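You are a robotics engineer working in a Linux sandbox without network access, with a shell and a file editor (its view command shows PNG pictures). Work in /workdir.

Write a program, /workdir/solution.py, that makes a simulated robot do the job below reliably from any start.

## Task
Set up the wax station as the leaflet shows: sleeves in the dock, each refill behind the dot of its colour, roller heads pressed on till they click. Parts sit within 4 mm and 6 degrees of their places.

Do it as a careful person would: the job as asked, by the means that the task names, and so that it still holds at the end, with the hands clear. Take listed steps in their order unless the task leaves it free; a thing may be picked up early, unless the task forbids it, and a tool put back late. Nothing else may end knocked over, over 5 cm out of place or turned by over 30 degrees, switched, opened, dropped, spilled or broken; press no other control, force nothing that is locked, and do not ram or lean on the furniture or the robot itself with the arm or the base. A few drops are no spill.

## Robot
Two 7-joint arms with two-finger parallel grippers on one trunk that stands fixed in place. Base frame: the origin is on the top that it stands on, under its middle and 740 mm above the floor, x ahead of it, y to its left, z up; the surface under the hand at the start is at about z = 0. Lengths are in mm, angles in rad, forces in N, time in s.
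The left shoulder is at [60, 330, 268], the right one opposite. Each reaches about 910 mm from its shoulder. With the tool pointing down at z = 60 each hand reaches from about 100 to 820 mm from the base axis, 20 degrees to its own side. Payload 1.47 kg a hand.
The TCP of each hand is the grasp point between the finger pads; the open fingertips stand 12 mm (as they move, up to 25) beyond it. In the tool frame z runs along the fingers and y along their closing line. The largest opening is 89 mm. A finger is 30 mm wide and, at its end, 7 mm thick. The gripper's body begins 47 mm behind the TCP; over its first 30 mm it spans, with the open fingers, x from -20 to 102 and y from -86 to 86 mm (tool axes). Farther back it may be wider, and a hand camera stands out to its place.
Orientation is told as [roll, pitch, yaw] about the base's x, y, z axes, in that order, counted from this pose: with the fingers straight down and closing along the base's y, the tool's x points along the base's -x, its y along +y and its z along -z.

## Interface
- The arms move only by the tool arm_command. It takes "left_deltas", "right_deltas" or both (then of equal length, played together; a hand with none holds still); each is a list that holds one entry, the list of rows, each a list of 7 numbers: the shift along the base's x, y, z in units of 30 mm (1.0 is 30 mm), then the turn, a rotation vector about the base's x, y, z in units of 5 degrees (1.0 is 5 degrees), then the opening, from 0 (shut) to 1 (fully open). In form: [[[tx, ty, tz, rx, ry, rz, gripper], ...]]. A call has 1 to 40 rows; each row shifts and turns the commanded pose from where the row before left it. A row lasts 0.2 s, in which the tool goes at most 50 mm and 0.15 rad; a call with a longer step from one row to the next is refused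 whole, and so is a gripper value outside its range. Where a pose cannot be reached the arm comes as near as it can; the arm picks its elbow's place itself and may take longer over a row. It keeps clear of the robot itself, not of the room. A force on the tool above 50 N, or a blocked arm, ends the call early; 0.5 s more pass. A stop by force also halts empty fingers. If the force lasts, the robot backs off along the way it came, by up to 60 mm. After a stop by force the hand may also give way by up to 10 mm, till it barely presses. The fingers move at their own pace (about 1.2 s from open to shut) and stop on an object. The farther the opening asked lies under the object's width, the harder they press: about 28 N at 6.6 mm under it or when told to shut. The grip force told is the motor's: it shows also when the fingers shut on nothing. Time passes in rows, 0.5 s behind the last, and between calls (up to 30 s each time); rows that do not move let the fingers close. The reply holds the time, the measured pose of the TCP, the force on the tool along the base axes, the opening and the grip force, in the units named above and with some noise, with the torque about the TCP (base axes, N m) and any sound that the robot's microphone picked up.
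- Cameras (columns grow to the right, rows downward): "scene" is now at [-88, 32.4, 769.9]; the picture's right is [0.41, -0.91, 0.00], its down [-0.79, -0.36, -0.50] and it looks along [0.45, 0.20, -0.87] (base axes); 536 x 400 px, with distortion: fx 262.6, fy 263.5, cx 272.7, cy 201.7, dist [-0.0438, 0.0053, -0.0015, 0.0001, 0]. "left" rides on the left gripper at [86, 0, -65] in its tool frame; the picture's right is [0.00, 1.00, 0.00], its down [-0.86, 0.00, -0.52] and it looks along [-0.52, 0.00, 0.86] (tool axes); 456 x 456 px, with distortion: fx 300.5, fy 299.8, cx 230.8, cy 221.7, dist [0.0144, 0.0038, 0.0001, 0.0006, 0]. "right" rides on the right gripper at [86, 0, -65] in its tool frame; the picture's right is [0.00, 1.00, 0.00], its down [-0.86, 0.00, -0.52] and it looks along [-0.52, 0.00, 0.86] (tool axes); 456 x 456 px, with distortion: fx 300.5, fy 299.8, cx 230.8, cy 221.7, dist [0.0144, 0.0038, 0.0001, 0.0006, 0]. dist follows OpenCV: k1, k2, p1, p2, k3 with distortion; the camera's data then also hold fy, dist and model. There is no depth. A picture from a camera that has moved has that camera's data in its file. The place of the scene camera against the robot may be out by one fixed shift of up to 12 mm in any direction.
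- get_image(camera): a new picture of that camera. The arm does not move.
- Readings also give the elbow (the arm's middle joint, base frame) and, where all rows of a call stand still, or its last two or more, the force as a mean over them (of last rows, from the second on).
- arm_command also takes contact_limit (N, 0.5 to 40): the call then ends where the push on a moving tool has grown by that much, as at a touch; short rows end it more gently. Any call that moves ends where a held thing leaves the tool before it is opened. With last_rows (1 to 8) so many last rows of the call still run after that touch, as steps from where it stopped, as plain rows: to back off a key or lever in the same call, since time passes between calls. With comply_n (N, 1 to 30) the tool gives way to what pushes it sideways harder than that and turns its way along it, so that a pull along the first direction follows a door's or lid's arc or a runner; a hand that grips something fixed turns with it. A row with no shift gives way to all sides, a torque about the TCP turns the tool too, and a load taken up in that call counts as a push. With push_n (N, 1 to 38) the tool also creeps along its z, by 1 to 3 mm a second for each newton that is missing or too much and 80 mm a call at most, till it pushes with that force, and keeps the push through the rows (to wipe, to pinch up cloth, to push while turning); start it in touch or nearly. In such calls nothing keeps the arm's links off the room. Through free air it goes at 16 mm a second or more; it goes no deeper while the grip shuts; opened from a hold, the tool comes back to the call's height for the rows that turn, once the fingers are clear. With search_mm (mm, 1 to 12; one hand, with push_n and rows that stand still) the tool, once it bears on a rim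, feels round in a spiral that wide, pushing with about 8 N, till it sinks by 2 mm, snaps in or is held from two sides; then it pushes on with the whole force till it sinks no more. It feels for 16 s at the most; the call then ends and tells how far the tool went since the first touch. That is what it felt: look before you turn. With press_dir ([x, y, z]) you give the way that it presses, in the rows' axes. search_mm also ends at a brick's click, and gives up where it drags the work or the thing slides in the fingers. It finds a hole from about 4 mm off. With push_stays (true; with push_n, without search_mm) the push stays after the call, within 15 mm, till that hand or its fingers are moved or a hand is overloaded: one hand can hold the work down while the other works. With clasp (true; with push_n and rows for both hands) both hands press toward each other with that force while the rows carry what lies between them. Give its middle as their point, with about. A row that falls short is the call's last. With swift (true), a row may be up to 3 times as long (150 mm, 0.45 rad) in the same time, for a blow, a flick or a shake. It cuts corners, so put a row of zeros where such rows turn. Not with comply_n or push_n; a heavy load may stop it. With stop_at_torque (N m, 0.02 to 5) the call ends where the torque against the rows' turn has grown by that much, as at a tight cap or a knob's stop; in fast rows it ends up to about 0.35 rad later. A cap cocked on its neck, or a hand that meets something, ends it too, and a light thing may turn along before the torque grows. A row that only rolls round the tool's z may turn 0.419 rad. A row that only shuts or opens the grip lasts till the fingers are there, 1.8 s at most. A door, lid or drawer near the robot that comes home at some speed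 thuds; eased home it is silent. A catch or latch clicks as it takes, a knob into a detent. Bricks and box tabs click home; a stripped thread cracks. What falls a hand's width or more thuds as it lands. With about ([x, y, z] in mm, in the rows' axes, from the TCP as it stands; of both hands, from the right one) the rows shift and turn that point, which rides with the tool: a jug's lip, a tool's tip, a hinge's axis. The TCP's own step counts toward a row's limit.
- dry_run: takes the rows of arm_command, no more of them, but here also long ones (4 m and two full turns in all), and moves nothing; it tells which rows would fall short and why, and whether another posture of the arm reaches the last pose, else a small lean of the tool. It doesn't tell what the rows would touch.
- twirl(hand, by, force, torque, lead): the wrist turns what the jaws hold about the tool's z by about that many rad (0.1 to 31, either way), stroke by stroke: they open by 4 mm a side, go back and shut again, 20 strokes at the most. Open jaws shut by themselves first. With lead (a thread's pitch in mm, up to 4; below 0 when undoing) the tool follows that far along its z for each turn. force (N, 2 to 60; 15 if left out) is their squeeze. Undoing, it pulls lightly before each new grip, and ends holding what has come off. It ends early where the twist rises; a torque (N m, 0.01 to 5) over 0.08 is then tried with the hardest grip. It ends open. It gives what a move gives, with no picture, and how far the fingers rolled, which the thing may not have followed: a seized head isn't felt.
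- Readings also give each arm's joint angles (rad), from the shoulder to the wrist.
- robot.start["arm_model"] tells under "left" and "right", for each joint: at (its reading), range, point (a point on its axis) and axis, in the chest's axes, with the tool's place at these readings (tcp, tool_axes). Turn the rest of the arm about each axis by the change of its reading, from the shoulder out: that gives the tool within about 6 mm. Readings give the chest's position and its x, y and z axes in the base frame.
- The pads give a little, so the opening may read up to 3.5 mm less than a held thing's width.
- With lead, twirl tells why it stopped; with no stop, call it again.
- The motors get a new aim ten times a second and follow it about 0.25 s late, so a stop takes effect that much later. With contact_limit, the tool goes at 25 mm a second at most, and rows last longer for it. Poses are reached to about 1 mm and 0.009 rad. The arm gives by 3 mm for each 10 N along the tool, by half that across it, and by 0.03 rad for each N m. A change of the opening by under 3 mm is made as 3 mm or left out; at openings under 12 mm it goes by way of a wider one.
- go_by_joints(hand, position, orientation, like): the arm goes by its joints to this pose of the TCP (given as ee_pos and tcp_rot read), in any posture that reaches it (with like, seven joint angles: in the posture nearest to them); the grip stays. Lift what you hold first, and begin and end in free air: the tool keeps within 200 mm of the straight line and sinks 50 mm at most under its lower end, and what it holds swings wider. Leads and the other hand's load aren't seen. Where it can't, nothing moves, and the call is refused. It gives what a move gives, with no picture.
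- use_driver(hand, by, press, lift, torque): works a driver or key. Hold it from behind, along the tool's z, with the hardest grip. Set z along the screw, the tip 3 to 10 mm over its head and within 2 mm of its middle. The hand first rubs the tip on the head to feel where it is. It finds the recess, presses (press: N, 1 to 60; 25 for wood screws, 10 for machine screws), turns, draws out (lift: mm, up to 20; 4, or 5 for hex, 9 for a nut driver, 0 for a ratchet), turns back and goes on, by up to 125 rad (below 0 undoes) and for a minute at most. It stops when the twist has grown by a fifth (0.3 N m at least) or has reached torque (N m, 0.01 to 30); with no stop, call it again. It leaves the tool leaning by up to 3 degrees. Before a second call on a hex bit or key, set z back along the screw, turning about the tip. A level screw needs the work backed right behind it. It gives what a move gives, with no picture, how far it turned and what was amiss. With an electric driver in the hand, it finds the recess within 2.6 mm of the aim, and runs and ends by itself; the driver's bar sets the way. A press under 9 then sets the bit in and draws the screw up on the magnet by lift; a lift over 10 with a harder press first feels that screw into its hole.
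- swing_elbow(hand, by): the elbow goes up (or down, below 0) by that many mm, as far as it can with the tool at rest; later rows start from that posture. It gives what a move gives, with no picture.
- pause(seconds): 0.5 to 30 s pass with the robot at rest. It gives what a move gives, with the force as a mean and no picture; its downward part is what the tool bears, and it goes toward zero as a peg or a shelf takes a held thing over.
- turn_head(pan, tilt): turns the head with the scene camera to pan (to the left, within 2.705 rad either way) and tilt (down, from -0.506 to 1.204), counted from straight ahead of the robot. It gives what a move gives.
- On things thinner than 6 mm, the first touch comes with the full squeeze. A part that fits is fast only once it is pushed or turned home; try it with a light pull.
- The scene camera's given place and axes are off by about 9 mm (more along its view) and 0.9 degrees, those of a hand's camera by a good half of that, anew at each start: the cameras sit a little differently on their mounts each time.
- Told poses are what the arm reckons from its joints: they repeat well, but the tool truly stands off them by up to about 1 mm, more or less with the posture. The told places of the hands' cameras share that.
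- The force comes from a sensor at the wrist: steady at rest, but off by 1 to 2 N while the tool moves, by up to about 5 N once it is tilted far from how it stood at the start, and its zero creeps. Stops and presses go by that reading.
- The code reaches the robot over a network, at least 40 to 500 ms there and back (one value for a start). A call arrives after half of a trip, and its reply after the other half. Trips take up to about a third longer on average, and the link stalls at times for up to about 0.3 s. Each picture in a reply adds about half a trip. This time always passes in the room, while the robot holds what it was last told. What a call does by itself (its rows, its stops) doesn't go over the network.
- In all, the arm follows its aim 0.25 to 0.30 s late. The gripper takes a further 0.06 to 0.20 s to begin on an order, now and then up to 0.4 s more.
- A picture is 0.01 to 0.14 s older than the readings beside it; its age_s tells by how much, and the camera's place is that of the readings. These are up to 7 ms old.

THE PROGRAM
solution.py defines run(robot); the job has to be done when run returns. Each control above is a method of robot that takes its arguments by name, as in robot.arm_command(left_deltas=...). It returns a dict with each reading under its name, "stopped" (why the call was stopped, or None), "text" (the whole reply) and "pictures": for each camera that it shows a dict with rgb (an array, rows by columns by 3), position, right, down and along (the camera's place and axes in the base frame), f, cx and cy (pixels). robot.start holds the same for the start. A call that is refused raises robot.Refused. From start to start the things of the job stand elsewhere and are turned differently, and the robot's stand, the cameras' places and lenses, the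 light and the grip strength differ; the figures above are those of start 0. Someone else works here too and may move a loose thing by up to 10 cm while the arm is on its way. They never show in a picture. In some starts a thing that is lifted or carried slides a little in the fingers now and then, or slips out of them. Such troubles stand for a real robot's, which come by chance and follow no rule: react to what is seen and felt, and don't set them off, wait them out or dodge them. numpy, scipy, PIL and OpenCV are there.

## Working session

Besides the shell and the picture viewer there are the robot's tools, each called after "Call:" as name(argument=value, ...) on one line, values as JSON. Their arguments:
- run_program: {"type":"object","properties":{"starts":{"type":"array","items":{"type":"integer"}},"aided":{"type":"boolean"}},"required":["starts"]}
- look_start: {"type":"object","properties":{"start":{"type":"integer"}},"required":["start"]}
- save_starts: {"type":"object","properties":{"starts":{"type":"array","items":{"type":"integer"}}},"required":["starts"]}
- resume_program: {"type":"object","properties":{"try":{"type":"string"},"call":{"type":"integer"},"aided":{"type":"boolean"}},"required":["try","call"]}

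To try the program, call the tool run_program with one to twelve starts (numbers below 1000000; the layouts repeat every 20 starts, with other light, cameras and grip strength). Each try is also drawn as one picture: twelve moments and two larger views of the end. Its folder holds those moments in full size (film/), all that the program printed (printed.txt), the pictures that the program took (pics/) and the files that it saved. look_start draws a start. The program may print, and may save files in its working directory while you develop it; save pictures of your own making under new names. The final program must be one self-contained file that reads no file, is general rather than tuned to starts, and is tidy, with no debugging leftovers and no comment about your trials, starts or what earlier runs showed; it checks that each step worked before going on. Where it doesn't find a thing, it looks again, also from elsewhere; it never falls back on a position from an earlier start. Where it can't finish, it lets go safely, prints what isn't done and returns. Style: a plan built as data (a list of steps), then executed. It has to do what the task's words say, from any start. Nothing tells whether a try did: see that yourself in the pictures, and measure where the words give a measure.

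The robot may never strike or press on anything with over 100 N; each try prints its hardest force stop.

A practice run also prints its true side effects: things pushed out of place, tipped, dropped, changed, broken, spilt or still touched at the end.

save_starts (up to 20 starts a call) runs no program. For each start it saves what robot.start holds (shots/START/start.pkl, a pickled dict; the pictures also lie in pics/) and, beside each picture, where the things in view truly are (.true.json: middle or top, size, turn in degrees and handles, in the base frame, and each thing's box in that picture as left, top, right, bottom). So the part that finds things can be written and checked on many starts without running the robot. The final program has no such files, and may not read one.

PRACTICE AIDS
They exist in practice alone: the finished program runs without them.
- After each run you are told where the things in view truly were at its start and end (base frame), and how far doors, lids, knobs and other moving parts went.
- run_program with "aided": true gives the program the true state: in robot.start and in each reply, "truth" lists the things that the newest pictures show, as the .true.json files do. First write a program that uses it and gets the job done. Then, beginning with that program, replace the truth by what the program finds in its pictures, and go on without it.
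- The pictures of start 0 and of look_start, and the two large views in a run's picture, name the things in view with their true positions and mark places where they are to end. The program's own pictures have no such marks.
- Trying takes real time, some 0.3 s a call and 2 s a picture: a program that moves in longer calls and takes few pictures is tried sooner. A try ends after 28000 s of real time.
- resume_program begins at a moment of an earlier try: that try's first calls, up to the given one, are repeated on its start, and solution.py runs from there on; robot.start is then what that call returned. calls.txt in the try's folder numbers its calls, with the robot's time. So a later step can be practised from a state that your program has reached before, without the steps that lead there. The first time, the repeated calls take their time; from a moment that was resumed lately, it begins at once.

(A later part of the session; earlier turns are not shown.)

Call:
run_program(starts=[0,1,4,5,6,7,8,9,10,11,12,14], aided=true)

```text
start 0: the program ran to its end; ended at 504 s after 275 calls; force stops 0; side effects: none; picture: runs/014_start0/film.png
truly, at the start (base frame, mm): wax heater dock middle [366.0, 193.0, 23.0], turned -73.0 degrees; heater sleeve middle [307.0, 586.0, 56.0], turned -101.0 degrees; honey wax refill middle [360.0, -90.0, 66.0], turned -90.0 degrees; heater sleeve middle [304.0, 477.0, 56.0], turned -95.0 degrees; aloe wax refill middle [360.0, -162.0, 66.0], turned -90.0 degrees; heater sleeve middle [320.0, 382.0, 56.0], turned -90.0 degrees; berry wax refill middle [360.0, -18.0, 66.0], turned -90.0 degrees; roller head middle [280.0, -10.0, 21.0], turned -90.0 degrees; roller head middle [280.0, -90.0, 21.0], turned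 -90.0 degrees; roller head middle [280.0, -170.0, 21.0], turned -90.0 degrees; wax refill board middle [320.0, -90.0, 15.0], turned -90.0 degrees; wax station leaflet middle [572.0, 220.0, 133.0], turned -93.0 degrees
truly, at the end (base frame, mm): wax heater dock middle [366.0, 193.0, 23.0], turned -73.0 degrees; heater sleeve middle [374.0, 195.0, 68.0], turned 107.0 degrees; honey wax refill middle [351.0, 271.0, 88.0], turned -73.0 degrees; heater sleeve middle [396.0, 122.0, 68.0], turned -72.0 degrees; aloe wax refill middle [375.0, 195.0, 88.0], turned -73.0 degrees; heater sleeve middle [351.0, 270.0, 68.0], turned -73.0 degrees; berry wax refill middle [395.0, 122.0, 88.0], turned -71.0 degrees; roller head middle [351.0, 271.0, 153.0], turned -74.0 degrees; roller head middle [375.0, 195.0, 153.0], turned -73.0 degrees; roller head middle [395.0, 122.0, 153.0], turned -71.0 degrees; heater sleeve board middle [320.0, 470.0, 3.0], turned -90.0 degrees; wax station leaflet middle [572.0, 220.0, 133.0], turned -93.0 degrees

start 1: the program ran to its end; ended at 921 s after 495 calls; force stops 0; side effects: none; picture: runs/014_start1/film.png
truly, at the start (base frame, mm): wax heater dock middle [383.0, 78.0, 23.0], turned -101.0 degrees; heater sleeve middle [320.0, 458.0, 56.0], turned -90.0 degrees; honey wax refill middle [364.0, -201.0, 66.0], turned -90.0 degrees; heater sleeve middle [325.0, 361.0, 56.0], turned -147.0 degrees; aloe wax refill middle [365.0, -273.0, 66.0], turned -90.0 degrees; heater sleeve middle [320.0, 282.0, 56.0], turned -90.0 degrees; berry wax refill middle [364.0, -129.0, 66.0], turned -90.0 degrees; roller head middle [284.0, -122.0, 21.0], turned -90.0 degrees; roller head middle [274.0, -197.0, 21.0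], turned -172.0 degrees; roller head middle [291.0, -259.0, 21.0], turned -116.0 degrees; wax station leaflet middle [588.0, 74.0, 133.0], turned -91.0 degrees; wax refill board middle [324.0, -202.0, 15.0], turned -90.0 degrees
truly, at the end (base frame, mm): wax heater dock middle [383.0, 78.0, 23.0], turned -101.0 degrees; heater sleeve middle [377.0, -1.0, 68.0], turned -101.0 degrees; honey wax refill middle [406.0, 152.0, 88.0], turned -101.0 degrees; heater sleeve middle [392.0, 77.0, 68.0], turned 79.0 degrees; aloe wax refill middle [392.0, 77.0, 88.0], turned -101.0 degrees; heater sleeve middle [406.0, 152.0, 68.0], turned -101.0 degrees; berry wax refill middle [377.0, -1.0, 88.0], turned -101.0 degrees; roller head middle [392.0, 77.0, 153.0], turned -101.0 degrees; roller head middle [339.0, -378.0, 12.0], turned -86.0 degrees; roller head middle [406.0, 152.0, 153.0], turned -102.0 degrees; heater sleeve board middle [320.0, 370.0, 3.0], turned -90.0 degrees
Not done: head in bay 3, because the hand has no room to take the head.

start 4: the program ran to its end; ended at 389 s after 279 calls; force stops 0; side effects: none; picture: runs/014_start4/film.png
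truly, at the start (base frame, mm): wax heater dock middle [383.0, 184.0, 23.0], turned -95.0 degrees; heater sleeve middle [295.0, 554.0, 56.0], turned -76.0 degrees; honey wax refill middle [360.0, -90.0, 66.0], turned -90.0 degrees; heater sleeve middle [326.0, 484.0, 56.0], turned 12.0 degrees; aloe wax refill middle [360.0, -162.0, 66.0], turned -90.0 degrees; heater sleeve middle [337.0, 383.0, 56.0], turned -76.0 degrees; berry wax refill middle [360.0, -18.0, 66.0], turned -90.0 degrees; roller head middle [280.0, -10.0, 21.0], turned -90.0 degrees; roller head middle [280.0, -90.0, 21.0], turned -90.0 degrees; roller head middle [280.0, -170.0, 21.0], turned -90.0 degrees; wax station leaflet middle [567.0, 144.0, 133.0], turned -89.0 degrees; wax refill board middle [320.0, -90.0, 15.0], turned -90.0 degrees; heater sleeve board middle [316.0, 469.0, 3.0], turned -76.0 degrees
truly, at the end (base frame, mm): wax heater dock middle [383.0, 184.0, 23.0], turned -95.0 degrees; heater sleeve middle [385.0, 105.0, 68.0], turned -95.0 degrees; honey wax refill middle [398.0, 261.0, 88.0], turned -95.0 degrees; heater sleeve middle [391.0, 183.0, 68.0], turned -95.0 degrees; aloe wax refill middle [391.0, 182.0, 88.0], turned -95.0 degrees; heater sleeve middle [398.0, 261.0, 68.0], turned -95.0 degrees; berry wax refill middle [385.0, 105.0, 88.0], turned -95.0 degrees; roller head middle [398.0, 261.0, 153.0], turned -95.0 degrees; roller head middle [391.0, 182.0, 153.0], turned -95.0 degrees; roller head middle [385.0, 105.0, 153.0], turned -95.0 degrees; heater sleeve board middle [316.0, 469.0, 3.0], turned -76.0 degrees; wax station leaflet middle [567.0, 144.0, 133.0], turned -89.0 degrees

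start 5: the program ran to its end; ended at 779 s after 447 calls; force stops 0; side effects: none; picture: runs/014_start5/film.png
truly, at the start (base frame, mm): wax heater dock middle [398.0, 134.0, 23.0], turned -92.0 degrees; heater sleeve middle [320.0, 508.0, 56.0], turned -90.0 degrees; honey wax refill middle [360.0, -140.0, 66.0], turned -90.0 degrees; heater sleeve middle [320.0, 420.0, 56.0], turned -90.0 degrees; aloe wax refill middle [360.0, -212.0, 66.0], turned -90.0 degrees; heater sleeve middle [320.0, 332.0, 56.0], turned -90.0 degrees; berry wax refill middle [360.0, -68.0, 66.0], turned -90.0 degrees; roller head middle [280.0, -60.0, 21.0], turned -90.0 degrees; roller head middle [280.0, -140.0, 21.0], turned -90.0 degrees; roller head middle [280.0, -220.0, 21.0], turned -90.0 degrees; wax station leaflet middle [573.0, 173.0, 133.0], turned -89.0 degrees; wax refill board middle [320.0, -140.0, 15.0], turned -90.0 degrees; heater sleeve board middle [320.0, 420.0, 3.0], turned -90.0 degrees
truly, at the end (base frame, mm): wax heater dock middle [398.0, 134.0, 23.0], turned -92.0 degrees; heater sleeve middle [404.0, 55.0, 68.0], turned -92.0 degrees; honey wax refill middle [410.0, 213.0, 88.0], turned -92.0 degrees; heater sleeve middle [407.0, 133.0, 68.0], turned -92.0 degrees; aloe wax refill middle [407.0, 134.0, 88.0], turned -92.0 degrees; heater sleeve middle [410.0, 212.0, 68.0], turned -92.0 degrees; berry wax refill middle [404.0, 55.0, 88.0], turned -92.0 degrees; roller head middle [410.0, 213.0, 153.0], turned -92.0 degrees; roller head middle [407.0, 134.0, 153.0], turned -92.0 degrees; roller head middle [404.0, 55.0, 153.0], turned -91.0 degrees; heater sleeve board middle [320.0, 420.0, 3.0], turned -90.0 degrees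; wax station leaflet middle [573.0, 173.0, 133.0], turned -89.0 degrees

start 6: the program ran to its end; ended at 502 s after 279 calls; force stops 0; side effects: none; picture: runs/014_start6/film.png
truly, at the start (base frame, mm): wax heater dock middle [399.0, 136.0, 23.0], turned -94.0 degrees; heater sleeve middle [320.0, 508.0, 56.0], turned -90.0 degrees; honey wax refill middle [360.0, -140.0, 66.0], turned -90.0 degrees; heater sleeve middle [301.0, 410.0, 56.0], turned 75.0 degrees; aloe wax refill middle [360.0, -212.0, 66.0], turned -90.0 degrees; heater sleeve middle [320.0, 332.0, 56.0], turned -90.0 degrees; berry wax refill middle [360.0, -68.0, 66.0], turned -90.0 degrees; roller head middle [280.0, -60.0, 21.0], turned -90.0 degrees; roller head middle [269.0, -130.0, 21.0], turned 2.0 degrees; roller head middle [280.0, -220.0, 21.0], turned -90.0 degrees; wax station leaflet middle [567.0, 108.0, 133.0], turned -90.0 degrees; wax refill board middle [320.0, -140.0, 15.0], turned -90.0 degrees; heater sleeve board middle [320.0, 420.0, 3.0], turned -90.0 degrees
truly, at the end (base frame, mm): wax heater dock middle [399.0, 136.0, 23.0], turned -94.0 degrees; heater sleeve middle [407.0, 135.0, 68.0], turned 86.0 degrees; honey wax refill middle [411.0, 214.0, 88.0], turned -95.0 degrees; heater sleeve middle [401.0, 59.0, 68.0], turned -94.0 degrees; aloe wax refill middle [406.0, 135.0, 88.0], turned -94.0 degrees; heater sleeve middle [412.0, 213.0, 68.0], turned -95.0 degrees; berry wax refill middle [401.0, 59.0, 88.0], turned -94.0 degrees; roller head middle [412.0, 214.0, 153.0], turned -95.0 degrees; roller head middle [401.0, 59.0, 153.0], turned 86.0 degrees; roller head middle [406.0, 136.0, 153.0], turned -94.0 degrees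; heater sleeve board middle [320.0, 420.0, 3.0], turned -90.0 degrees; wax station leaflet middle [567.0, 108.0, 133.0], turned -90.0 degrees

start 7: the program ran to its end; ended at 540 s after 344 calls; force stops 0; side effects: none; picture: runs/014_start7/film.png
truly, at the start (base frame, mm): wax heater dock middle [346.0, 184.0, 23.0], turned -85.0 degrees; heater sleeve middle [305.0, 549.0, 56.0], turned 5.0 degrees; honey wax refill middle [360.0, -90.0, 66.0], turned -90.0 degrees; heater sleeve middle [320.0, 470.0, 56.0], turned -90.0 degrees; aloe wax refill middle [360.0, -162.0, 66.0], turned -90.0 degrees; heater sleeve middle [321.0, 362.0, 56.0], turned 105.0 degrees; berry wax refill middle [360.0, -18.0, 66.0], turned -90.0 degrees; roller head middle [280.0, -10.0, 21.0], turned -90.0 degrees; roller head middle [291.0, -86.0, 21.0], turned 85.0 degrees; roller head middle [280.0, -170.0, 21.0], turned -90.0 degrees; wax station leaflet middle [530.0, 174.0, 133.0], turned -92.0 degrees; wax refill board middle [320.0, -90.0, 15.0], turned -90.0 degrees; heater sleeve board middle [320.0, 470.0, 3.0], turned -90.0 degrees
truly, at the end (base frame, mm): wax heater dock middle [346.0, 184.0, 23.0], turned -85.0 degrees; heater sleeve middle [347.0, 263.0, 68.0], turned -85.0 degrees; honey wax refill middle [347.0, 263.0, 88.0], turned -85.0 degrees; heater sleeve middle [362.0, 107.0, 68.0], turned -85.0 degrees; aloe wax refill middle [355.0, 185.0, 88.0], turned -85.0 degrees; heater sleeve middle [354.0, 185.0, 68.0], turned 95.0 degrees; berry wax refill middle [361.0, 107.0, 88.0], turned -85.0 degrees; roller head middle [355.0, 185.0, 153.0], turned -85.0 degrees; roller head middle [347.0, 263.0, 153.0], turned 94.0 degrees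; roller head middle [362.0, 107.0, 153.0], turned -85.0 degrees; heater sleeve board middle [320.0, 470.0, 3.0], turned -90.0 degrees; wax station leaflet middle [530.0, 174.0, 133.0], turned -92.0 degrees

start 8: the program ran to its end; ended at 733 s after 376 calls; force stops 0; side effects: none; picture: runs/014_start8/film.png
truly, at the start (base frame, mm): wax heater dock middle [338.0, 187.0, 23.0], turned -89.0 degrees; heater sleeve middle [305.0, 568.0, 56.0], turned -89.0 degrees; honey wax refill middle [360.0, -90.0, 66.0], turned -90.0 degrees; heater sleeve middle [321.0, 489.0, 56.0], turned -95.0 degrees; aloe wax refill middle [360.0, -162.0, 66.0], turned -90.0 degrees; heater sleeve middle [306.0, 380.0, 56.0], turned -129.0 degrees; berry wax refill middle [360.0, -18.0, 66.0], turned -90.0 degrees; roller head middle [280.0, -10.0, 21.0], turned -90.0 degrees; roller head middle [280.0, -90.0, 21.0], turned -90.0 degrees; roller head middle [280.0, -170.0, 21.0], turned -90.0 degrees; wax station leaflet middle [551.0, 250.0, 133.0], turned -94.0 degrees; wax refill board middle [320.0, -90.0, 15.0], turned -90.0 degrees; heater sleeve board middle [306.0, 480.0, 3.0], turned -89.0 degrees
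truly, at the end (base frame, mm): wax heater dock middle [338.0, 187.0, 23.0], turned -89.0 degrees; heater sleeve middle [346.0, 188.0, 68.0], turned 91.0 degrees; honey wax refill middle [343.0, 264.0, 88.0], turned -89.0 degrees; heater sleeve middle [348.0, 109.0, 68.0], turned 92.0 degrees; aloe wax refill middle [345.0, 188.0, 88.0], turned -89.0 degrees; heater sleeve middle [344.0, 264.0, 68.0], turned 91.0 degrees; berry wax refill middle [347.0, 109.0, 88.0], turned -88.0 degrees; roller head middle [343.0, 264.0, 153.0], turned -89.0 degrees; roller head middle [345.0, 188.0, 153.0], turned -89.0 degrees; roller head middle [347.0, 109.0, 153.0], turned -89.0 degrees; heater sleeve board middle [306.0, 480.0, 3.0], turned -89.0 degrees; wax station leaflet middle [551.0, 250.0, 133.0], turned -94.0 degrees

start 9: the program ran to its end; ended at 388 s after 281 calls; force stops 0; side effects: none; picture: runs/014_start9/film.png
truly, at the start (base frame, mm): wax heater dock middle [331.0, 192.0, 23.0], turned -96.0 degrees; heater sleeve middle [316.0, 562.0, 56.0], turned -88.0 degrees; honey wax refill middle [360.0, -90.0, 66.0], turned -90.0 degrees; heater sleeve middle [302.0, 484.0, 56.0], turned 170.0 degrees; aloe wax refill middle [360.0, -162.0, 66.0], turned -90.0 degrees; heater sleeve middle [323.0, 386.0, 56.0], turned -88.0 degrees; berry wax refill middle [360.0, -18.0, 66.0], turned -90.0 degrees; roller head middle [280.0, -10.0, 21.0], turned -90.0 degrees; roller head middle [280.0, -90.0, 21.0], turned -90.0 degrees; roller head middle [280.0, -170.0, 21.0], turned -90.0 degrees; wax station leaflet middle [543.0, 267.0, 133.0], turned -97.0 degrees; wax refill board middle [320.0, -90.0, 15.0], turned -90.0 degrees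; heater sleeve board middle [320.0, 474.0, 3.0], turned -88.0 degrees
truly, at the end (base frame, mm): wax heater dock middle [331.0, 192.0, 23.0], turned -96.0 degrees; heater sleeve middle [330.0, 115.0, 68.0], turned 84.0 degrees; honey wax refill middle [348.0, 267.0, 88.0], turned -96.0 degrees; heater sleeve middle [348.0, 268.0, 68.0], turned 84.0 degrees; aloe wax refill middle [340.0, 191.0, 88.0], turned -96.0 degrees; heater sleeve middle [339.0, 191.0, 68.0], turned -96.0 degrees; berry wax refill middle [330.0, 115.0, 88.0], turned -96.0 degrees; roller head middle [348.0, 267.0, 153.0], turned -97.0 degrees; roller head middle [340.0, 191.0, 153.0], turned -97.0 degrees; roller head middle [330.0, 115.0, 153.0], turned -97.0 degrees; heater sleeve board middle [320.0, 474.0, 3.0], turned -88.0 degrees; wax station leaflet middle [543.0, 267.0, 133.0], turned -97.0 degrees

start 10: the program ran to its end; ended at 445 s after 276 calls; force stops 0; side effects: none; picture: runs/014_start10/film.png
truly, at the start (base frame, mm): wax heater dock middle [381.0, 188.0, 23.0], turned -86.0 degrees; heater sleeve middle [313.0, 569.0, 56.0], turned -94.0 degrees; honey wax refill middle [360.0, -90.0, 66.0], turned -90.0 degrees; heater sleeve middle [327.0, 491.0, 56.0], turned -166.0 degrees; aloe wax refill middle [360.0, -162.0, 66.0], turned -90.0 degrees; heater sleeve middle [296.0, 406.0, 56.0], turned -130.0 degrees; berry wax refill middle [360.0, -18.0, 66.0], turned -90.0 degrees; roller head middle [280.0, -10.0, 21.0], turned -90.0 degrees; roller head middle [280.0, -90.0, 21.0], turned -90.0 degrees; roller head middle [295.0, -189.0, 21.0], turned -179.0 degrees; wax station leaflet middle [561.0, 188.0, 133.0], turned -91.0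 degrees; wax refill board middle [320.0, -90.0, 15.0], turned -90.0 degrees
truly, at the end (base frame, mm): wax heater dock middle [381.0, 188.0, 23.0], turned -86.0 degrees; heater sleeve middle [395.0, 110.0, 68.0], turned 94.0 degrees; honey wax refill middle [383.0, 265.0, 88.0], turned -86.0 degrees; heater sleeve middle [384.0, 265.0, 68.0], turned 94.0 degrees; aloe wax refill middle [389.0, 188.0, 88.0], turned -86.0 degrees; heater sleeve middle [389.0, 188.0, 68.0], turned 94.0 degrees; berry wax refill middle [394.0, 110.0, 88.0], turned -86.0 degrees; roller head middle [383.0, 265.0, 153.0], turned -86.0 degrees; roller head middle [389.0, 188.0, 153.0], turned -86.0 degrees; roller head middle [394.0, 110.0, 153.0], turned -86.0 degrees; heater sleeve board middle [307.0, 481.0, 3.0], turned -94.0 degrees; wax station leaflet middle [561.0, 188.0, 133.0], turned -91.0 degrees

start 11: the program ran to its end; ended at 543 s after 316 calls; force stops 0; side effects: none; picture: runs/014_start11/film.png
truly, at the start (base frame, mm): wax heater dock middle [371.0, 192.0, 23.0], turned -109.0 degrees; heater sleeve middle [320.0, 558.0, 56.0], turned -90.0 degrees; honey wax refill middle [374.0, -93.0, 66.0], turned -85.0 degrees; heater sleeve middle [320.0, 470.0, 56.0], turned -90.0 degrees; aloe wax refill middle [381.0, -165.0, 66.0], turned -85.0 degrees; heater sleeve middle [300.0, 373.0, 56.0], turned -157.0 degrees; berry wax refill middle [368.0, -22.0, 66.0], turned -85.0 degrees; roller head middle [287.0, -21.0, 21.0], turned -85.0 degrees; roller head middle [295.0, -101.0, 21.0], turned -85.0 degrees; roller head middle [302.0, -180.0, 21.0], turned -85.0 degrees; wax station leaflet middle [580.0, 188.0, 133.0], turned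 -92.0 degrees; wax refill board middle [335.0, -97.0, 15.0], turned -85.0 degrees; heater sleeve board middle [320.0, 470.0, 3.0], turned -90.0 degrees
truly, at the end (base frame, mm): wax heater dock middle [371.0, 192.0, 23.0], turned -109.0 degrees; heater sleeve middle [379.0, 189.0, 68.0], turned 71.0 degrees; honey wax refill middle [404.0, 263.0, 88.0], turned -109.0 degrees; heater sleeve middle [354.0, 114.0, 68.0], turned -109.0 degrees; aloe wax refill middle [379.0, 189.0, 88.0], turned -109.0 degrees; heater sleeve middle [405.0, 263.0, 68.0], turned 71.0 degrees; berry wax refill middle [354.0, 114.0, 88.0], turned -110.0 degrees; roller head middle [404.0, 263.0, 153.0], turned -109.0 degrees; roller head middle [379.0, 189.0, 153.0], turned -109.0 degrees; roller head middle [354.0, 114.0, 153.0], turned -110.0 degrees; heater sleeve board middle [320.0, 470.0, 3.0], turned -90.0 degrees; wax station leaflet middle [580.0, 188.0, 133.0], turned -92.0 degrees

start 12: the program ran to its end; ended at 441 s after 276 calls; force stops 0; side effects: none; picture: runs/014_start12/film.png
truly, at the start (base frame, mm): wax heater dock middle [358.0, 201.0, 23.0], turned -87.0 degrees; heater sleeve middle [320.0, 558.0, 56.0], turned -90.0 degrees; honey wax refill middle [360.0, -90.0, 66.0], turned -90.0 degrees; heater sleeve middle [331.0, 475.0, 56.0], turned 176.0 degrees; aloe wax refill middle [360.0, -162.0, 66.0], turned -90.0 degrees; heater sleeve middle [327.0, 397.0, 56.0], turned 43.0 degrees; berry wax refill middle [360.0, -18.0, 66.0], turned -90.0 degrees; roller head middle [280.0, -10.0, 21.0], turned -90.0 degrees; roller head middle [280.0, -90.0, 21.0], turned -90.0 degrees; roller head middle [280.0, -170.0, 21.0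], turned -90.0 degrees; wax station leaflet middle [566.0, 240.0, 133.0], turned -91.0 degrees; wax refill board middle [320.0, -90.0, 15.0], turned -90.0 degrees; heater sleeve board middle [320.0, 470.0, 3.0], turned -90.0 degrees
truly, at the end (base frame, mm): wax heater dock middle [358.0, 201.0, 23.0], turned -87.0 degrees; heater sleeve middle [369.0, 124.0, 68.0], turned 93.0 degrees; honey wax refill middle [361.0, 280.0, 88.0], turned -88.0 degrees; heater sleeve middle [362.0, 279.0, 68.0], turned 92.0 degrees; aloe wax refill middle [366.0, 201.0, 88.0], turned -87.0 degrees; heater sleeve middle [366.0, 201.0, 68.0], turned -87.0 degrees; berry wax refill middle [369.0, 125.0, 88.0], turned -87.0 degrees; roller head middle [361.0, 280.0, 153.0], turned -89.0 degrees; roller head middle [366.0, 201.0, 153.0], turned -87.0 degrees; roller head middle [369.0, 125.0, 153.0], turned -87.0 degrees; heater sleeve board middle [320.0, 470.0, 3.0], turned -90.0 degrees; wax station leaflet middle [566.0, 240.0, 133.0], turned -91.0 degrees

start 14: the program ran to its end; ended at 696 s after 386 calls; force stops 0; side effects: none; picture: runs/014_start14/film.png
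truly, at the start (base frame, mm): wax heater dock middle [347.0, 172.0, 23.0], turned -83.0 degrees; heater sleeve middle [320.0, 558.0, 56.0], turned -90.0 degrees; honey wax refill middle [360.0, -90.0, 66.0], turned -90.0 degrees; heater sleeve middle [314.0, 492.0, 56.0], turned -176.0 degrees; aloe wax refill middle [360.0, -162.0, 66.0], turned -90.0 degrees; heater sleeve middle [320.0, 382.0, 56.0], turned -90.0 degrees; berry wax refill middle [360.0, -18.0, 66.0], turned -90.0 degrees; roller head middle [280.0, -10.0, 21.0], turned -90.0 degrees; roller head middle [280.0, -90.0, 21.0], turned -90.0 degrees; roller head middle [280.0, -170.0, 21.0], turned -90.0 degrees; wax refill board middle [320.0, -90.0, 15.0], turned -90.0 degrees; wax station leaflet middle [560.0, 278.0, 133.0], turned -100.0 degrees
truly, at the end (base frame, mm): wax heater dock middle [347.0, 172.0, 23.0], turned -83.0 degrees; heater sleeve middle [356.0, 172.0, 68.0], turned 97.0 degrees; honey wax refill middle [347.0, 251.0, 88.0], turned -84.0 degrees; heater sleeve middle [365.0, 96.0, 68.0], turned 97.0 degrees; aloe wax refill middle [355.0, 173.0, 88.0], turned -84.0 degrees; heater sleeve middle [347.0, 250.0, 68.0], turned -84.0 degrees; berry wax refill middle [365.0, 97.0, 88.0], turned -83.0 degrees; roller head middle [365.0, 97.0, 153.0], turned 96.0 degrees; roller head middle [347.0, 251.0, 153.0], turned -85.0 degrees; roller head middle [356.0, 173.0, 153.0], turned -84.0 degrees; heater sleeve board middle [320.0, 470.0, 3.0], turned -90.0 degrees; wax station leaflet middle [560.0, 278.0, 133.0], turned -100.0 degrees
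```

```bash
cd /workdir; python3 dev/sum.py 014 | cut -c1-170 | sed 's/; the commanded pose is now the measured one//'
```

```text
014_start0
014_start1
    #63 ! ['stopped in row 10 (left hand): the held thing left the tool'] [324.40 361.60 214.60] 26.00
    #63 SETBACK sleeve in bay 2 it slipped out of the fingers
    #207 SETBACK head in bay 1 the head is no longer where it was
    #300 ! ['heard: thud', 'stopped in row 14 (left hand): the held thing left the tool'] [274.10 -196.40 215.
    #300 SETBACK head in bay 3 it slipped out of the fingers
    #336 SETBACK head in bay 3 the hand has no room to take the head
    #362 SETBACK head in bay 3 the hand has no room to take the head
    #388 SETBACK head in bay 3 the hand has no room to take the head
    #414 SETBACK head in bay 3 the hand has no room to take the head
    #440 SETBACK head in bay 3 the hand has no room to take the head
    #466 SETBACK head in bay 3 the hand has no room to take the head
    #492 SETBACK head in bay 3 the hand has no room to take the head
014_start10
014_start11
    #148 SETBACK refill in bay 2 the refill does not sit in its place
014_start12
014_start14
    #45 INSERT sleeve in bay 1 (0, 0) left 26.12 [0.10 0.30 -1.20]
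    #52 INSERT sleeve in bay 1 (0, 0) left 26.28 [-1.00 1.10 0.40]
    #59 INSERT sleeve in bay 1 (2, 0) left 26.90 [0.50 0.10 0.30]
    #66 INSERT sleeve in bay 1 (-2, 0) left 25.05 [0.10 -0.50 -1.20]
    #139 ! ['stopped in row 5 (left hand): the held thing left the tool'] [360.50 -89.00 174.70] 0.00
    #139 SETBACK refill in bay 1 it slipped out of the fingers
    #226 SETBACK refill in bay 3 the refill does not sit in its place
    #269 SETBACK head in bay 1 the head is no longer where it was
014_start4
014_start5
    #45 INSERT sleeve in bay 1 (0, 0) left 24.67 [-0.20 0.30 -1.40]
    #52 INSERT sleeve in bay 1 (0, 0) left 24.75 [0.00 0.50 -1.50]
    #59 INSERT sleeve in bay 1 (2, 0) left 26.23 [-0.10 -0.20 0.20]
    #303 SETBACK head in bay 3 the head does not sit in its place
    #340 FINGERTIPS
    #359 PRESS False [0.80 -0.40 -1.00] [-1.10 1.80 43.60]
    #380 ! ['stopped in row 5 (left hand): the held thing left the tool'] [405.30 56.60 215.00] 0.00
    #380 SETBACK head in bay 3 it slipped out of the fingers
    #417 FINGERTIPS
    #435 PRESS False [0.80 -0.40 -1.00] [-1.30 3.10 42.80]
014_start6
014_start7
    #225 INSERT head in bay 2 (0, 0) left 7.47 [-0.20 -0.20 0.40]
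    #255 ! ['heard: thud', 'stopped in row 14 (left hand): the held thing left the tool'] [280.10 -170.50 215.
    #255 SETBACK head in bay 3 it slipped out of the fingers
    #274 STANDUP head <110.1 -188.4 19.2 y142.4 t111>(err -0.3 -0.4 1.8 y-0.6) [51.58 56.17 -0.95] <123.5 -3.8 6.3 y120.0 t30>(err 11.0 177.0 7.2 y-23.0) 
    #296 ! ['heard: thud', 'stopped in row 14 (left hand): the held thing left the tool'] [122.60 -4.50 215.70
    #296 SETBACK head in bay 3 it slipped out of the fingers
014_start8
    #149 SETBACK refill in bay 2 the refill does not sit in its place
    #311 SETBACK head in bay 3 the head does not sit in its place
    #348 FINGERTIPS
    #364 PRESS False [0.60 -0.60 -1.40] [0.00 2.10 43.30]
014_start9
base dock 43 0.55 0.55 0.63 0.74 | -2.00 -1.46 -0.30 2.00 | -1.30 -0.88 -0.20 0.90
base refill 35 0.65 0.67 0.73 0.81 | -0.90 -0.66 0.00 1.20 | -1.70 -0.72 0.10 0.90
base sleeve 36 0.50 0.63 0.73 0.86 | -1.10 -0.72 0.05 2.20 | -1.30 -0.72 0.10 0.80
calib 36 15.00 16.00 24.00 32.00 | 0.17 0.17 0.19 0.39
check head 41 -1.76 -1.58 -0.54 4.13 | 0.54 0.55 0.65 0.74 | 0.99 0.99 1.00 1.00
check refill 39 -0.83 -0.63 0.36 3.23 | 0.65 0.66 0.74 0.78 | 0.96 0.99 1.00 1.00
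check sleeve 36 -1.47 -1.25 -0.81 0.03 | 0.70 0.73 0.78 0.85 | 0.98 0.99 1.00 1.00
found head 94 0.53 0.58 0.68 0.76
found refill 48 0.58 0.59 0.66 0.75
found sleeve 38 0.76 0.79 0.83 0.90
grasp head 40 -1.10 -1.00 -0.10 2.00 | -1.00 -0.91 -0.30 0.80 | -1.60 -1.20 -0.80 0.80 | -0.50 -0.40 -0.10 0.60
grasp refill 37 -1.00 -0.80 0.00 2.00 | -0.40 -0.22 0.00 0.80 | -1.20 -1.00 -0.60 1.20 | -0.50 -0.32 0.00 0.80
grasp sleeve 37 -0.70 -0.52 0.10 1.00 | -0.80 -0.72 -0.10 0.60 | -2.90 -2.24 -0.80 0.40 | -0.80 -0.60 0.00 0.60
gripped head 40 24.70 24.70 24.80 50.90 | -2.56 -0.47 0.20 0.97 | 0.52 0.63 0.71 0.78
gripped refill 37 22.70 22.70 22.90 23.20 | -0.52 -0.35 0.41 1.04 | 0.49 0.52 0.58 0.71
gripped sleeve 37 37.90 37.90 38.10 38.10 | -0.21 -0.08 0.36 1.29 | 0.45 0.55 0.72 0.85
hover head 42 0.09 0.64 0.81 0.87
hover refill 37 0.74 0.75 0.81 0.88
hover sleeve 37 0.76 0.78 0.85 0.89
large board 43 0.71 0.75 0.83 0.93
large dock 44 0.22 0.39 0.53 0.63
large leaflet 43 0.50 0.55 0.75 0.84
large rack 43 0.61 0.63 0.70 0.75
left head 35 3.27 4.04 5.07 7.47
left refill 36 -1.00 -0.72 -0.26 3.08
left sleeve 43 -0.85 -0.68 -0.28 26.90
near head 49 0.38 0.59 0.69 0.78
near refill 37 0.59 0.61 0.69 0.76
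near sleeve 37 0.67 0.80 0.88 0.95
press 38 11.70 12.62 17.95 43.60 | -7.50 -7.13 -6.10 -1.00
slide head 35 -12.12 -5.14 -0.24 0.61 | 0.52 0.57 0.67 0.74 | -2.10 -1.23 -0.70 1.00
slide refill 36 -6.53 -3.95 0.18 1.27 | 0.51 0.53 0.61 0.74 | -1.10 -1.02 -0.35 0.40
slide sleeve 43 -6.33 -5.41 0.19 1.49 | 0.46 0.59 0.68 0.76 | -1.40 -1.10 -0.60 0.50
```

```bash
cd /workdir && grep -v large runs/014_start1/log.txt | awk '/STEP head in bay 3/{f=1} f' | cut -c1-170 | head -50
```

```text
#289 STEP head in bay 3
#293   near head <274.5 -196.2 4.6 y7.8 t0>(err 0.5 0.8 -1.4 y-0.2) 0.67
#293   lean head <274.0 -195.2 4.5 y7.9 t3>(err 0.3 1.1 -1.6 y-0.1) 2.86 0.02
#295   hover head <273.7 -196.8 5.9 y8.1 t0>(err -0.3 0.2 -0.1 y0.1) 0.81
#295   grasp head <274.2 -196.7 5.3 y8.0 t0>(err 0.2 0.3 -0.7 y-0.0) 25 41 1.33 [-0.00 0.00 27.39]
#299   gripped head 24.80 0.39 0.77
#300     ! ['heard: thud', 'stopped in row 14 (left hand): the held thing left the tool; the commanded pose is now the measured one'] [274.10 -196.40 215.30] 0.00
#300 SETBACK head in bay 3 it slipped out of the fingers
#322 found head <351.7 -373.7 22.8 y-84.6 t115>(err -0.8 3.2 4.3 y1.4) 0.67
#322 STEP head in bay 3
#326   near head <353.6 -376.2 16.5 y-86.2 t111>(err 0.6 0.9 -0.8 y-0.2) 0.73
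#326 found head <353.6 -376.2 16.4 y-86.2 t111>(err 0.6 0.9 -0.9 y-0.2) 0.73
#326   lean head <353.6 -376.1 16.4 y-86.2 t111>(err 0.6 1.0 -0.9 y-0.2) 110.86 0.01
#336 SETBACK head in bay 3 the hand has no room to take the head
#348 found head <353.3 -373.4 24.7 y-86.3 t110>(err 0.2 3.8 7.6 y-0.3) 0.70
#348 STEP head in bay 3
#352   near head <353.7 -376.5 16.6 y-86.2 t111>(err 0.7 0.7 -0.7 y-0.2) 0.75
#352 found head <353.7 -376.5 16.3 y-86.2 t111>(err 0.7 0.6 -1.0 y-0.2) 0.76
#352   lean head <353.7 -376.5 16.3 y-86.2 t111>(err 0.7 0.6 -1.0 y-0.2) 110.66 0.00
#362 SETBACK head in bay 3 the hand has no room to take the head
#374 found head <353.1 -372.8 25.4 y-85.8 t110>(err 0.0 4.3 8.2 y0.2) 0.72
#374 STEP head in bay 3
#378   near head <353.7 -376.5 17.8 y-86.2 t110>(err 0.7 0.6 0.6 y-0.2) 0.75
#378 found head <353.8 -376.5 17.6 y-86.2 t110>(err 0.7 0.5 0.4 y-0.2) 0.75
#378   lean head <353.8 -376.5 17.6 y-86.2 t110>(err 0.7 0.6 0.4 y-0.2) 110.24 0.00
#388 SETBACK head in bay 3 the hand has no room to take the head
#400 found head <353.4 -373.5 24.3 y-86.1 t110>(err 0.3 3.6 7.2 y-0.1) 0.70
#400 STEP head in bay 3
#404   near head <353.7 -376.5 17.4 y-86.2 t110>(err 0.7 0.7 0.2 y-0.2) 0.74
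#404 found head <353.8 -376.5 17.2 y-86.2 t110>(err 0.7 0.7 -0.0 y-0.2) 0.74
#404   lean head <353.8 -376.4 17.3 y-86.1 t111>(err 0.7 0.8 -0.0 y-0.1) 110.54 0.01
#414 SETBACK head in bay 3 the hand has no room to take the head
#426 found head <353.4 -373.2 24.7 y-86.0 t110>(err 0.3 3.9 7.6 y-0.0) 0.71
#426 STEP head in bay 3
#430   near head <353.9 -376.5 17.2 y-86.2 t111>(err 0.9 0.6 -0.1 y-0.2) 0.75
#430 found head <353.9 -376.5 17.0 y-86.2 t111>(err 0.9 0.6 -0.3 y-0.2) 0.75
#430   lean head <353.9 -376.5 17.0 y-86.2 t110>(err 0.9 0.6 -0.3 y-0.2) 110.38 0.00
#440 SETBACK head in bay 3 the hand has no room to take the head
#452 found head <353.3 -373.3 24.6 y-86.4 t110>(err 0.2 3.9 7.6 y-0.4) 0.71
#452 STEP head in bay 3
#456   near head <353.9 -376.4 17.2 y-86.1 t111>(err 0.9 0.7 -0.1 y-0.1) 0.75
#456 found head <354.0 -376.4 16.9 y-86.1 t111>(err 0.9 0.7 -0.4 y-0.1) 0.75
#456   lean head <354.0 -376.4 16.9 y-86.1 t110>(err 0.9 0.7 -0.3 y-0.1) 110.35 0.01
#466 SETBACK head in bay 3 the hand has no room to take the head
#478 found head <353.0 -373.0 24.4 y-86.1 t110>(err -0.1 4.2 7.3 y-0.1) 0.68
#478 STEP head in bay 3
#482   near head <353.7 -376.4 16.8 y-86.3 t111>(err 0.7 0.8 -0.5 y-0.3) 0.74
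#482 found head <353.8 -376.3 16.6 y-86.3 t110>(err 0.7 0.7 -0.7 y-0.3) 0.74
#482   lean head <353.7 -376.3 16.4 y-86.1 t111>(err 0.7 0.8 -0.9 y-0.1) 110.73 0.00
#492 SETBACK head in bay 3 the hand has no room to take the head
```

```bash
cd /workdir && p(){ awk -F'[# ]' -v a=$2 -v b=$3 '$2>=a && $2<=b' runs/014_start$1/${4:-log}.txt | grep -v 'large [rbl]' | cut -c1-165; echo; }; p 5 12 85; p 14 28 80; p 5 40 52 trace
```

```text
#12 large dock <394.4 125.1 0.0 y-91.4 t0>(err -3.6 -8.9 0.0 y0.6) [0.38, 0.26, 0.23, 0.17, 0.27, 0.2]
#28 calib 19 0.33 <399.5 134.3 0.0 y-91.9 t0> <-3.2 4.4 -0.7 y-0.7 t1>
#28 calib 24 0.39 <399.7 134.2 0.0 y-91.9 t0> <-3.0 4.2 -0.6 y-0.7 t1>
#28 calib 24 0.39 <399.7 134.2 0.0 y-91.9 t0> <-3.0 4.2 -0.6 y-0.7 t1>
#28 dots [0.21 1.09 -0.53 0.19 0.48 -0.39] [-0.05 -0.05]
#28 found sleeve <321.2 331.1 5.0 y-90.1 t0>(err 1.2 -0.9 -1.0 y-0.1) 0.86
#28 found sleeve <320.9 508.1 2.4 y89.8 t0>(err 0.9 0.1 -3.6 y-0.2) 0.76
#28 found head <282.1 -60.2 4.6 y-89.4 t0>(err 2.1 -0.2 -1.4 y0.6) 0.74
#28 found sleeve <320.9 420.2 3.1 y-89.9 t0>(err 0.9 0.2 -2.9 y0.1) 0.77
#28 found refill <362.2 -139.8 9.2 y89.7 t0>(err 2.2 0.2 1.2 y-0.3) 0.69
#28 found head <282.5 -220.1 4.9 y-89.5 t0>(err 2.5 -0.1 -1.1 y0.5) 0.69
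#28 found refill <362.4 -211.7 8.0 y90.9 t0>(err 2.4 0.3 -0.0 y0.9) 0.71
#28 found refill <362.1 -67.9 8.5 y90.2 t0>(err 2.1 0.1 0.5 y0.2) 0.67
#28 found head <282.5 -140.1 6.5 y90.6 t0>(err 2.5 -0.1 0.5 y0.6) 0.65
#28 STEP sleeve in bay 1
#32   near sleeve <321.0 331.7 4.4 y-90.0 t0>(err 1.0 -0.3 -1.6 y-0.0) 0.67
#32   lean sleeve <321.2 332.4 4.4 y-90.0 t1>(err 1.1 -0.1 -1.6 y-0.0) 0.55 0.03
#34   hover sleeve <320.7 330.6 4.5 y-89.9 t0>(err 0.7 -1.4 -1.5 y0.1) 0.78
#34   grasp sleeve <320.8 331.3 3.8 y-90.1 t0>(err 0.8 -0.7 -2.2 y-0.1) 38 54 0.92 [0.00 -0.00 89.58]
#38   gripped sleeve 37.90 0.78 0.77
#41   base dock <399.0 133.5 0.0 y-92.4 t0>(err 1.0 -0.5 0.0 y-0.4) 0.65 [-0.76 -0.76]
#43   slide [0.13 -0.53 0.91] 0.72 sleeve <409.6 211.2 69.0 y-92.5 t0>(err 0.7 0.3 -1.0 y0.5)
#45   INSERT sleeve in bay 1 (0, 0) left 24.67 [-0.20 0.30 -1.40]
#48   base dock <399.1 133.7 0.0 y-92.5 t0>(err 1.1 -0.3 0.0 y-0.5) 0.63 [0.12 0.25]
#50   slide [0.26 -0.49 0.18] 0.72 sleeve <410.6 210.5 67.9 y-92.5 t0>(err 0.6 0.6 -1.1 y-0.5)
#52   INSERT sleeve in bay 1 (0, 0) left 24.75 [0.00 0.50 -1.50]
#55   base dock <398.7 133.6 0.0 y-92.7 t0>(err 0.7 -0.4 0.0 y-0.7) 0.63 [-0.46 -0.07]
#57   slide [0.31 -0.83 -0.52] 0.72 sleeve <410.4 210.6 67.9 y-92.5 t0>(err 0.3 0.7 -1.1 y0.5)
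#59   INSERT sleeve in bay 1 (2, 0) left 26.23 [-0.10 -0.20 0.20]
#62   base dock <399.2 133.4 0.0 y-92.4 t0>(err 1.2 -0.6 0.0 y-0.4) 0.65 [0.50 -0.28]
#64   slide [-0.02 -0.52 0.47] 0.73 sleeve <409.6 211.3 67.6 y-92.8 t0>(err 0.7 1.1 -1.4 y0.2)
#66   INSERT sleeve in bay 1 (-2, 0) left -0.60 [-0.80 0.00 1.10]
#73   CHECK sleeve <410.9 212.6 16.9 y-91.8 t0>(err 0.9 0.6 -1.1 y0.2) [0.45 1.61 -1.12] 0.77 1.00
#73 STEP sleeve in bay 2
#77   near sleeve <321.2 419.9 4.3 y-89.9 t0>(err 1.2 -0.1 -1.7 y0.1) 0.86
#77   lean sleeve <321.4 419.4 4.4 y-89.9 t0>(err 1.3 -0.3 -1.6 y0.1) 0.40 0.02
#79   hover sleeve <320.8 418.5 4.0 y-89.9 t0>(err 0.8 -1.5 -2.0 y0.1) 0.76
#79   grasp sleeve <320.9 419.8 3.1 y-90.2 t0>(err 0.9 -0.2 -2.9 y-0.2) 38 54 1.24 [0.00 -0.00 89.58]
#85   gripped sleeve 37.90 1.19 0.62

#28 calib 20 0.24 <347.9 172.6 0.0 y-83.3 t0> <0.0 0.4 4.3 y0.0 t0>
#28 calib 21 0.24 <347.9 172.5 0.0 y-83.4 t0> <-0.0 0.5 4.2 y0.1 t0>
#28 calib 21 0.24 <347.9 172.6 0.0 y-83.3 t0> <0.0 0.5 4.2 y0.0 t0>
#28 dots [0.22 1.13 -0.54 0.19 0.50 -0.37] [0.04 0.05]
#28 found sleeve <314.7 492.7 5.7 y4.6 t0>(err 0.7 0.7 -0.3 y0.6) 0.82
#28 found sleeve <320.7 558.5 6.2 y90.2 t0>(err 0.7 0.5 0.2 y0.2) 0.89
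#28 found sleeve <320.8 382.7 5.3 y-89.5 t0>(err 0.8 0.7 -0.7 y0.5) 0.80
#28 found head <280.9 -88.8 6.5 y89.8 t0>(err 0.9 1.2 0.5 y-0.2) 0.73
#28 found head <280.8 -9.6 4.2 y89.8 t0>(err 0.8 0.4 -1.8 y-0.2) 0.67
#28 found refill <360.8 -89.8 8.8 y-89.9 t0>(err 0.8 0.2 0.8 y0.1) 0.65
#28 found refill <361.2 -161.7 6.8 y90.4 t0>(err 1.2 0.3 -1.2 y0.4) 0.63
#28 found refill <361.3 -17.7 7.5 y90.4 t0>(err 1.3 0.3 -0.5 y0.4) 0.61
#28 found head <280.9 -170.9 9.2 y-90.5 t0>(err 0.9 -0.9 3.2 y-0.5) 0.67
#28 STEP sleeve in bay 1
#32   near sleeve <320.6 382.4 5.8 y-89.8 t0>(err 0.6 0.4 -0.2 y0.2) 0.91
#32   lean sleeve <320.7 382.3 5.8 y-89.8 t0>(err 0.6 0.4 -0.2 y0.2) 0.13 0.00
#34   hover sleeve <320.5 381.8 5.9 y-90.0 t0>(err 0.5 -0.2 -0.1 y-0.0) 0.76
#34   grasp sleeve <320.5 382.3 5.5 y-90.0 t0>(err 0.5 0.3 -0.5 y0.0) 38 54 1.06 [0.00 -0.00 89.58]
#38   gripped sleeve 38.10 0.59 0.75
#41   base dock <347.1 171.9 0.0 y-84.2 t0>(err 0.1 -0.1 0.0 y-1.2) 0.59 [-0.79 -0.73]
#43   slide [0.42 -0.72 0.30] 0.66 sleeve <347.3 251.4 68.0 y-84.2 t0>(err 0.1 0.2 -1.0 y-0.2)
#45   INSERT sleeve in bay 1 (0, 0) left 26.12 [0.10 0.30 -1.20]
#48   base dock <346.6 171.6 0.0 y-84.7 t0>(err -0.4 -0.4 0.0 y-1.7) 0.57 [-0.47 -0.31]
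#50   slide [0.48 -0.56 0.16] 0.67 sleeve <346.9 250.0 67.9 y-84.6 t0>(err -0.1 1.0 -0.1 y0.4)
#52   INSERT sleeve in bay 1 (0, 0) left 26.28 [-1.00 1.10 0.40]
#55   base dock <347.0 171.5 0.0 y-84.5 t0>(err 0.0 -0.5 0.0 y-1.5) 0.55 [0.40 -0.01]
#57   slide [0.61 -0.90 -0.48] 0.70 sleeve <347.8 249.4 67.7 y-84.5 t0>(err 0.6 0.5 -0.3 y0.5)
#59   INSERT sleeve in bay 1 (2, 0) left 26.90 [0.50 0.10 0.30]
#62   base dock <346.7 171.7 0.0 y-84.7 t0>(err -0.3 -0.3 0.0 y-1.7) 0.58 [-0.37 0.19]
#64   slide [0.57 -0.82 -0.05] 0.69 sleeve <347.5 250.6 68.4 y-84.6 t0>(err 0.7 0.4 -0.6 y0.4)
#66   INSERT sleeve in bay 1 (-2, 0) left 25.05 [0.10 -0.50 -1.20]
#69   base dock <346.5 171.7 0.0 y-84.9 t0>(err -0.5 -0.3 0.0 y-1.9) 0.57 [-0.20 -0.07]
#71   slide [0.65 -0.56 0.37] 0.71 sleeve <347.2 250.2 68.3 y-85.1 t0>(err 0.1 0.1 -0.7 y-0.1)
#73   INSERT sleeve in bay 1 (0, 2) left -0.28 [-0.10 0.80 1.10]
#80   CHECK sleeve <346.8 250.6 16.9 y-84.6 t0>(err 0.8 0.6 -1.1 y0.4) [-0.62 0.57 -1.07] 0.72 1.00
#80 STEP sleeve in bay 2

#40 77.4 left 5 {} [413.20 266.90 248.80] [0.17 -0.23 87.89] [0.00 -0.10 -1.40] 37.90 [13.20 396.90 554.20] [0.68 -0.43 -0.44 2.36 -0.20 1.19 -1.25]
#42 79.6 left 6 {} [409.80 211.50 157.90] [0.11 0.11 87.49] [-0.20 -0.10 -1.30] 37.90 [51.90 364.10 564.20] [0.73 -0.26 -0.39 2.51 -0.13 0.88 -1.19]
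#44 81.2 left 3 {} [410.50 211.10 144.20] [0.11 0.11 87.49] [0.00 0.00 -1.20] 37.90 [59.10 358.10 564.10] [0.73 -0.23 -0.40 2.52 -0.12 0.83 -1.20]
#45 83.0 left 10 {'contact_limit': 10} [410.60 212.00 131.60] [0.11 0.00 87.49] [-0.20 0.30 -1.40] 37.90 [65.00 352.90 565.00] [0.72 -0.20 -0.40 2.54 -0.11 0.79 -1.2
#46 84.5 left 4 {} [410.00 210.20 157.30] [0.11 0.00 87.89] [0.10 0.10 -1.50] 37.90 [53.00 362.10 564.00] [0.72 -0.26 -0.38 2.51 -0.12 0.88 -1.18]
#47 86.4 left 6 {} [412.60 265.90 248.90] [0.00 0.00 87.89] [-0.10 0.10 -1.20] 37.90 [10.30 393.00 555.00] [0.64 -0.43 -0.41 2.36 -0.18 1.18 -1.27]
#49 88.6 left 6 {} [410.60 210.80 156.60] [0.00 0.11 87.49] [0.00 0.00 -1.40] 37.90 [52.00 360.10 564.10] [0.69 -0.25 -0.35 2.51 -0.11 0.87 -1.20]
#51 90.3 left 3 {} [410.50 211.20 144.00] [0.00 0.00 87.49] [-0.30 -0.10 -1.30] 37.90 [58.00 356.00 565.00] [0.69 -0.23 -0.36 2.52 -0.10 0.83 -1.20]
#52 92.0 left 10 {'contact_limit': 10} [410.70 211.80 131.50] [0.11 -0.11 87.49] [0.00 0.50 -1.50] 37.90 [64.70 350.00 564.80] [0.69 -0.20 -0.36 2.54 -0.10 0.79 -1.2
```

```bash
cd /workdir && p(){ awk -F'[# ]' -v a=$2 -v b=$3 '$2>=a && $2<=b' runs/014_start$1/${4:-log}.txt | grep -v 'large [rbl]' | cut -c1-165; echo; }; p 11 135 185 | grep -v found; p 5 280 345;  grep -h 'CHECK' runs/014_*/log.txt | awk '{z=$(NF-2)+0; if (z>1.5) print}' | cut -c1-150
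```

```text
#137   base sleeve <378.0 189.5 18.0 y-109.1 t0>(err -0.0 0.5 0.0 y-0.1) 0.81 [-0.26 -0.06]
#139   slide [0.05 -0.31 0.72] 0.60 refill <378.4 189.5 140.7 y71.3 t0>(err 0.3 0.5 -0.3 y0.3)
#141   INSERT refill in bay 2 (0, 0) left 0.13 [-0.60 -0.50 1.00]
#148   CHECK refill <378.4 187.9 32.8 y-108.9 t0>(err -0.6 -1.1 2.8 y0.1) [0.43 -1.62 2.84] 0.74 1.00
#148 SETBACK refill in bay 2 the refill does not sit in its place
#160 large dock <371.2 192.7 0.0 y-108.9 t0>(err 0.2 0.7 -0.0 y0.1) [0.6, 0.43, 0.27, 0.28, 0.25, 0.24]
#170 large dock <371.2 192.6 0.0 y-108.8 t0>(err 0.2 0.6 -0.0 y0.2) [0.57, 0.36, 0.22, 0.23, 0.36, 0.24]
#180 large dock <371.1 192.6 0.0 y-108.9 t0>(err 0.1 0.6 -0.0 y0.1) [0.56, 0.39, 0.2, 0.21, 0.36, 0.25]
#180 STEP refill in bay 2
#185   CHECK refill <378.2 187.9 32.7 y-109.0 t0>(err -0.8 -1.1 2.7 y-0.0) [0.31 -2.29 2.68] 0.75 1.00
#185 STEP refill in bay 3

#280   base refill <406.2 55.9 30.0 y-91.5 t0>(err 1.2 0.9 0.0 y0.5) 0.69 [0.11 -0.03]
#282   slide [-0.08 0.41 -0.72] 0.67 head <406.4 55.5 167.2 y-91.6 t0>(err 1.5 0.5 -0.8 y-0.6)
#284   INSERT head in bay 3 (0, 0) left 5.39 [-0.90 0.30 1.10]
#294     ! ['heard: snap'] [406.40 55.30 164.90] 24.80
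#294   PRESS True [0.00 -0.20 -6.50] [-1.90 1.20 21.80]
#303   CHECK head <405.5 54.6 141.9 y-91.2 t0>(err 1.5 -1.4 3.9 y-0.2) [-0.71 -1.28 3.91] 0.55 1.00
#303 SETBACK head in bay 3 the head does not sit in its place
#315 large dock <399.3 133.2 0.0 y-92.0 t0>(err 1.3 -0.8 0.0 y-0.0) [0.47, 0.31, 0.28, 0.18, 0.28, 0.21]
#325 large dock <399.8 133.2 0.0 y-92.0 t0>(err 1.8 -0.8 0.0 y-0.0) [0.48, 0.32, 0.26, 0.15, 0.18, 0.19]
#335 large dock <399.9 133.5 0.0 y-92.0 t0>(err 1.9 -0.5 0.0 y-0.0) [0.5, 0.36, 0.29, 0.29, 0.24, 0.14]
#335 STEP head in bay 3
#340   CHECK head <405.7 54.4 142.1 y-91.1 t0>(err 1.7 -1.6 4.1 y-0.1) [-0.32 -0.73 4.13] 0.55 1.00
#340   FINGERTIPS

#177   CHECK refill <391.8 75.3 32.3 y-101.3 t0>(err -0.2 -1.7 2.3 y-0.3) [0.26 -1.41 2.26] 0.66 1.00
#148   CHECK refill <378.4 187.9 32.8 y-108.9 t0>(err -0.6 -1.1 2.8 y0.1) [0.43 -1.62 2.84] 0.74 1.00
#185   CHECK refill <378.2 187.9 32.7 y-109.0 t0>(err -0.8 -1.1 2.7 y-0.0) [0.31 -2.29 2.68] 0.75 1.00
#209   CHECK refill <353.3 113.3 31.7 y-109.7 t0>(err -0.7 -0.7 1.7 y0.3) [-0.29 -1.59 1.66] 0.78 1.00
#201   CHECK refill <356.5 171.2 32.2 y-83.6 t0>(err 0.5 -0.8 2.2 y0.4) [-0.34 -1.45 2.24] 0.73 1.00
#226   CHECK refill <365.7 94.7 33.2 y-83.7 t0>(err 0.7 -1.3 3.2 y0.3) [0.34 -1.57 3.23] 0.74 1.00
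#150   CHECK refill <390.3 180.8 32.3 y-94.7 t0>(err 0.3 -1.2 2.3 y0.3) [0.09 -1.83 2.31] 0.77 0.98
#174   CHECK refill <385.2 103.2 31.8 y-94.9 t0>(err 0.2 -0.8 1.8 y0.1) [0.18 -1.63 1.81] 0.78 1.00
#303   CHECK head <405.5 54.6 141.9 y-91.2 t0>(err 1.5 -1.4 3.9 y-0.2) [-0.71 -1.28 3.91] 0.55 1.00
#340   CHECK head <405.7 54.4 142.1 y-91.1 t0>(err 1.7 -1.6 4.1 y-0.1) [-0.32 -0.73 4.13] 0.55 1.00
#369   CHECK head <405.4 54.0 141.9 y-91.7 t0>(err 1.4 -2.0 3.9 y0.3) [-0.65 -1.13 3.93] 0.55 1.00
#125   CHECK refill <412.5 211.4 32.6 y-95.5 t0>(err -0.5 -1.6 2.6 y-0.5) [-0.15 -1.77 2.56] 0.76 0.99
#173   CHECK refill <362.2 105.2 32.4 y-84.9 t0>(err 0.2 -0.8 2.4 y0.1) [0.10 -1.27 2.38] 0.71 1.00
#149   CHECK refill <344.9 185.3 32.9 y-88.2 t0>(err -0.1 -1.7 2.9 y-0.2) [-0.27 -1.98 2.86] 0.67 0.99
#311   CHECK head <347.0 106.8 141.4 y-88.2 t0>(err -0.0 -2.2 3.4 y-0.2) [-0.72 -0.94 3.37] 0.54 1.00
#348   CHECK head <346.9 107.1 139.9 y-88.5 t0>(err -0.1 -1.9 1.9 y-0.5) [-0.79 -0.61 1.86] 0.63 1.00
#373   CHECK head <346.8 107.0 139.6 y-88.7 t0>(err -0.2 -2.0 1.6 y0.3) [-0.94 -0.68 1.59] 0.64 1.00
```

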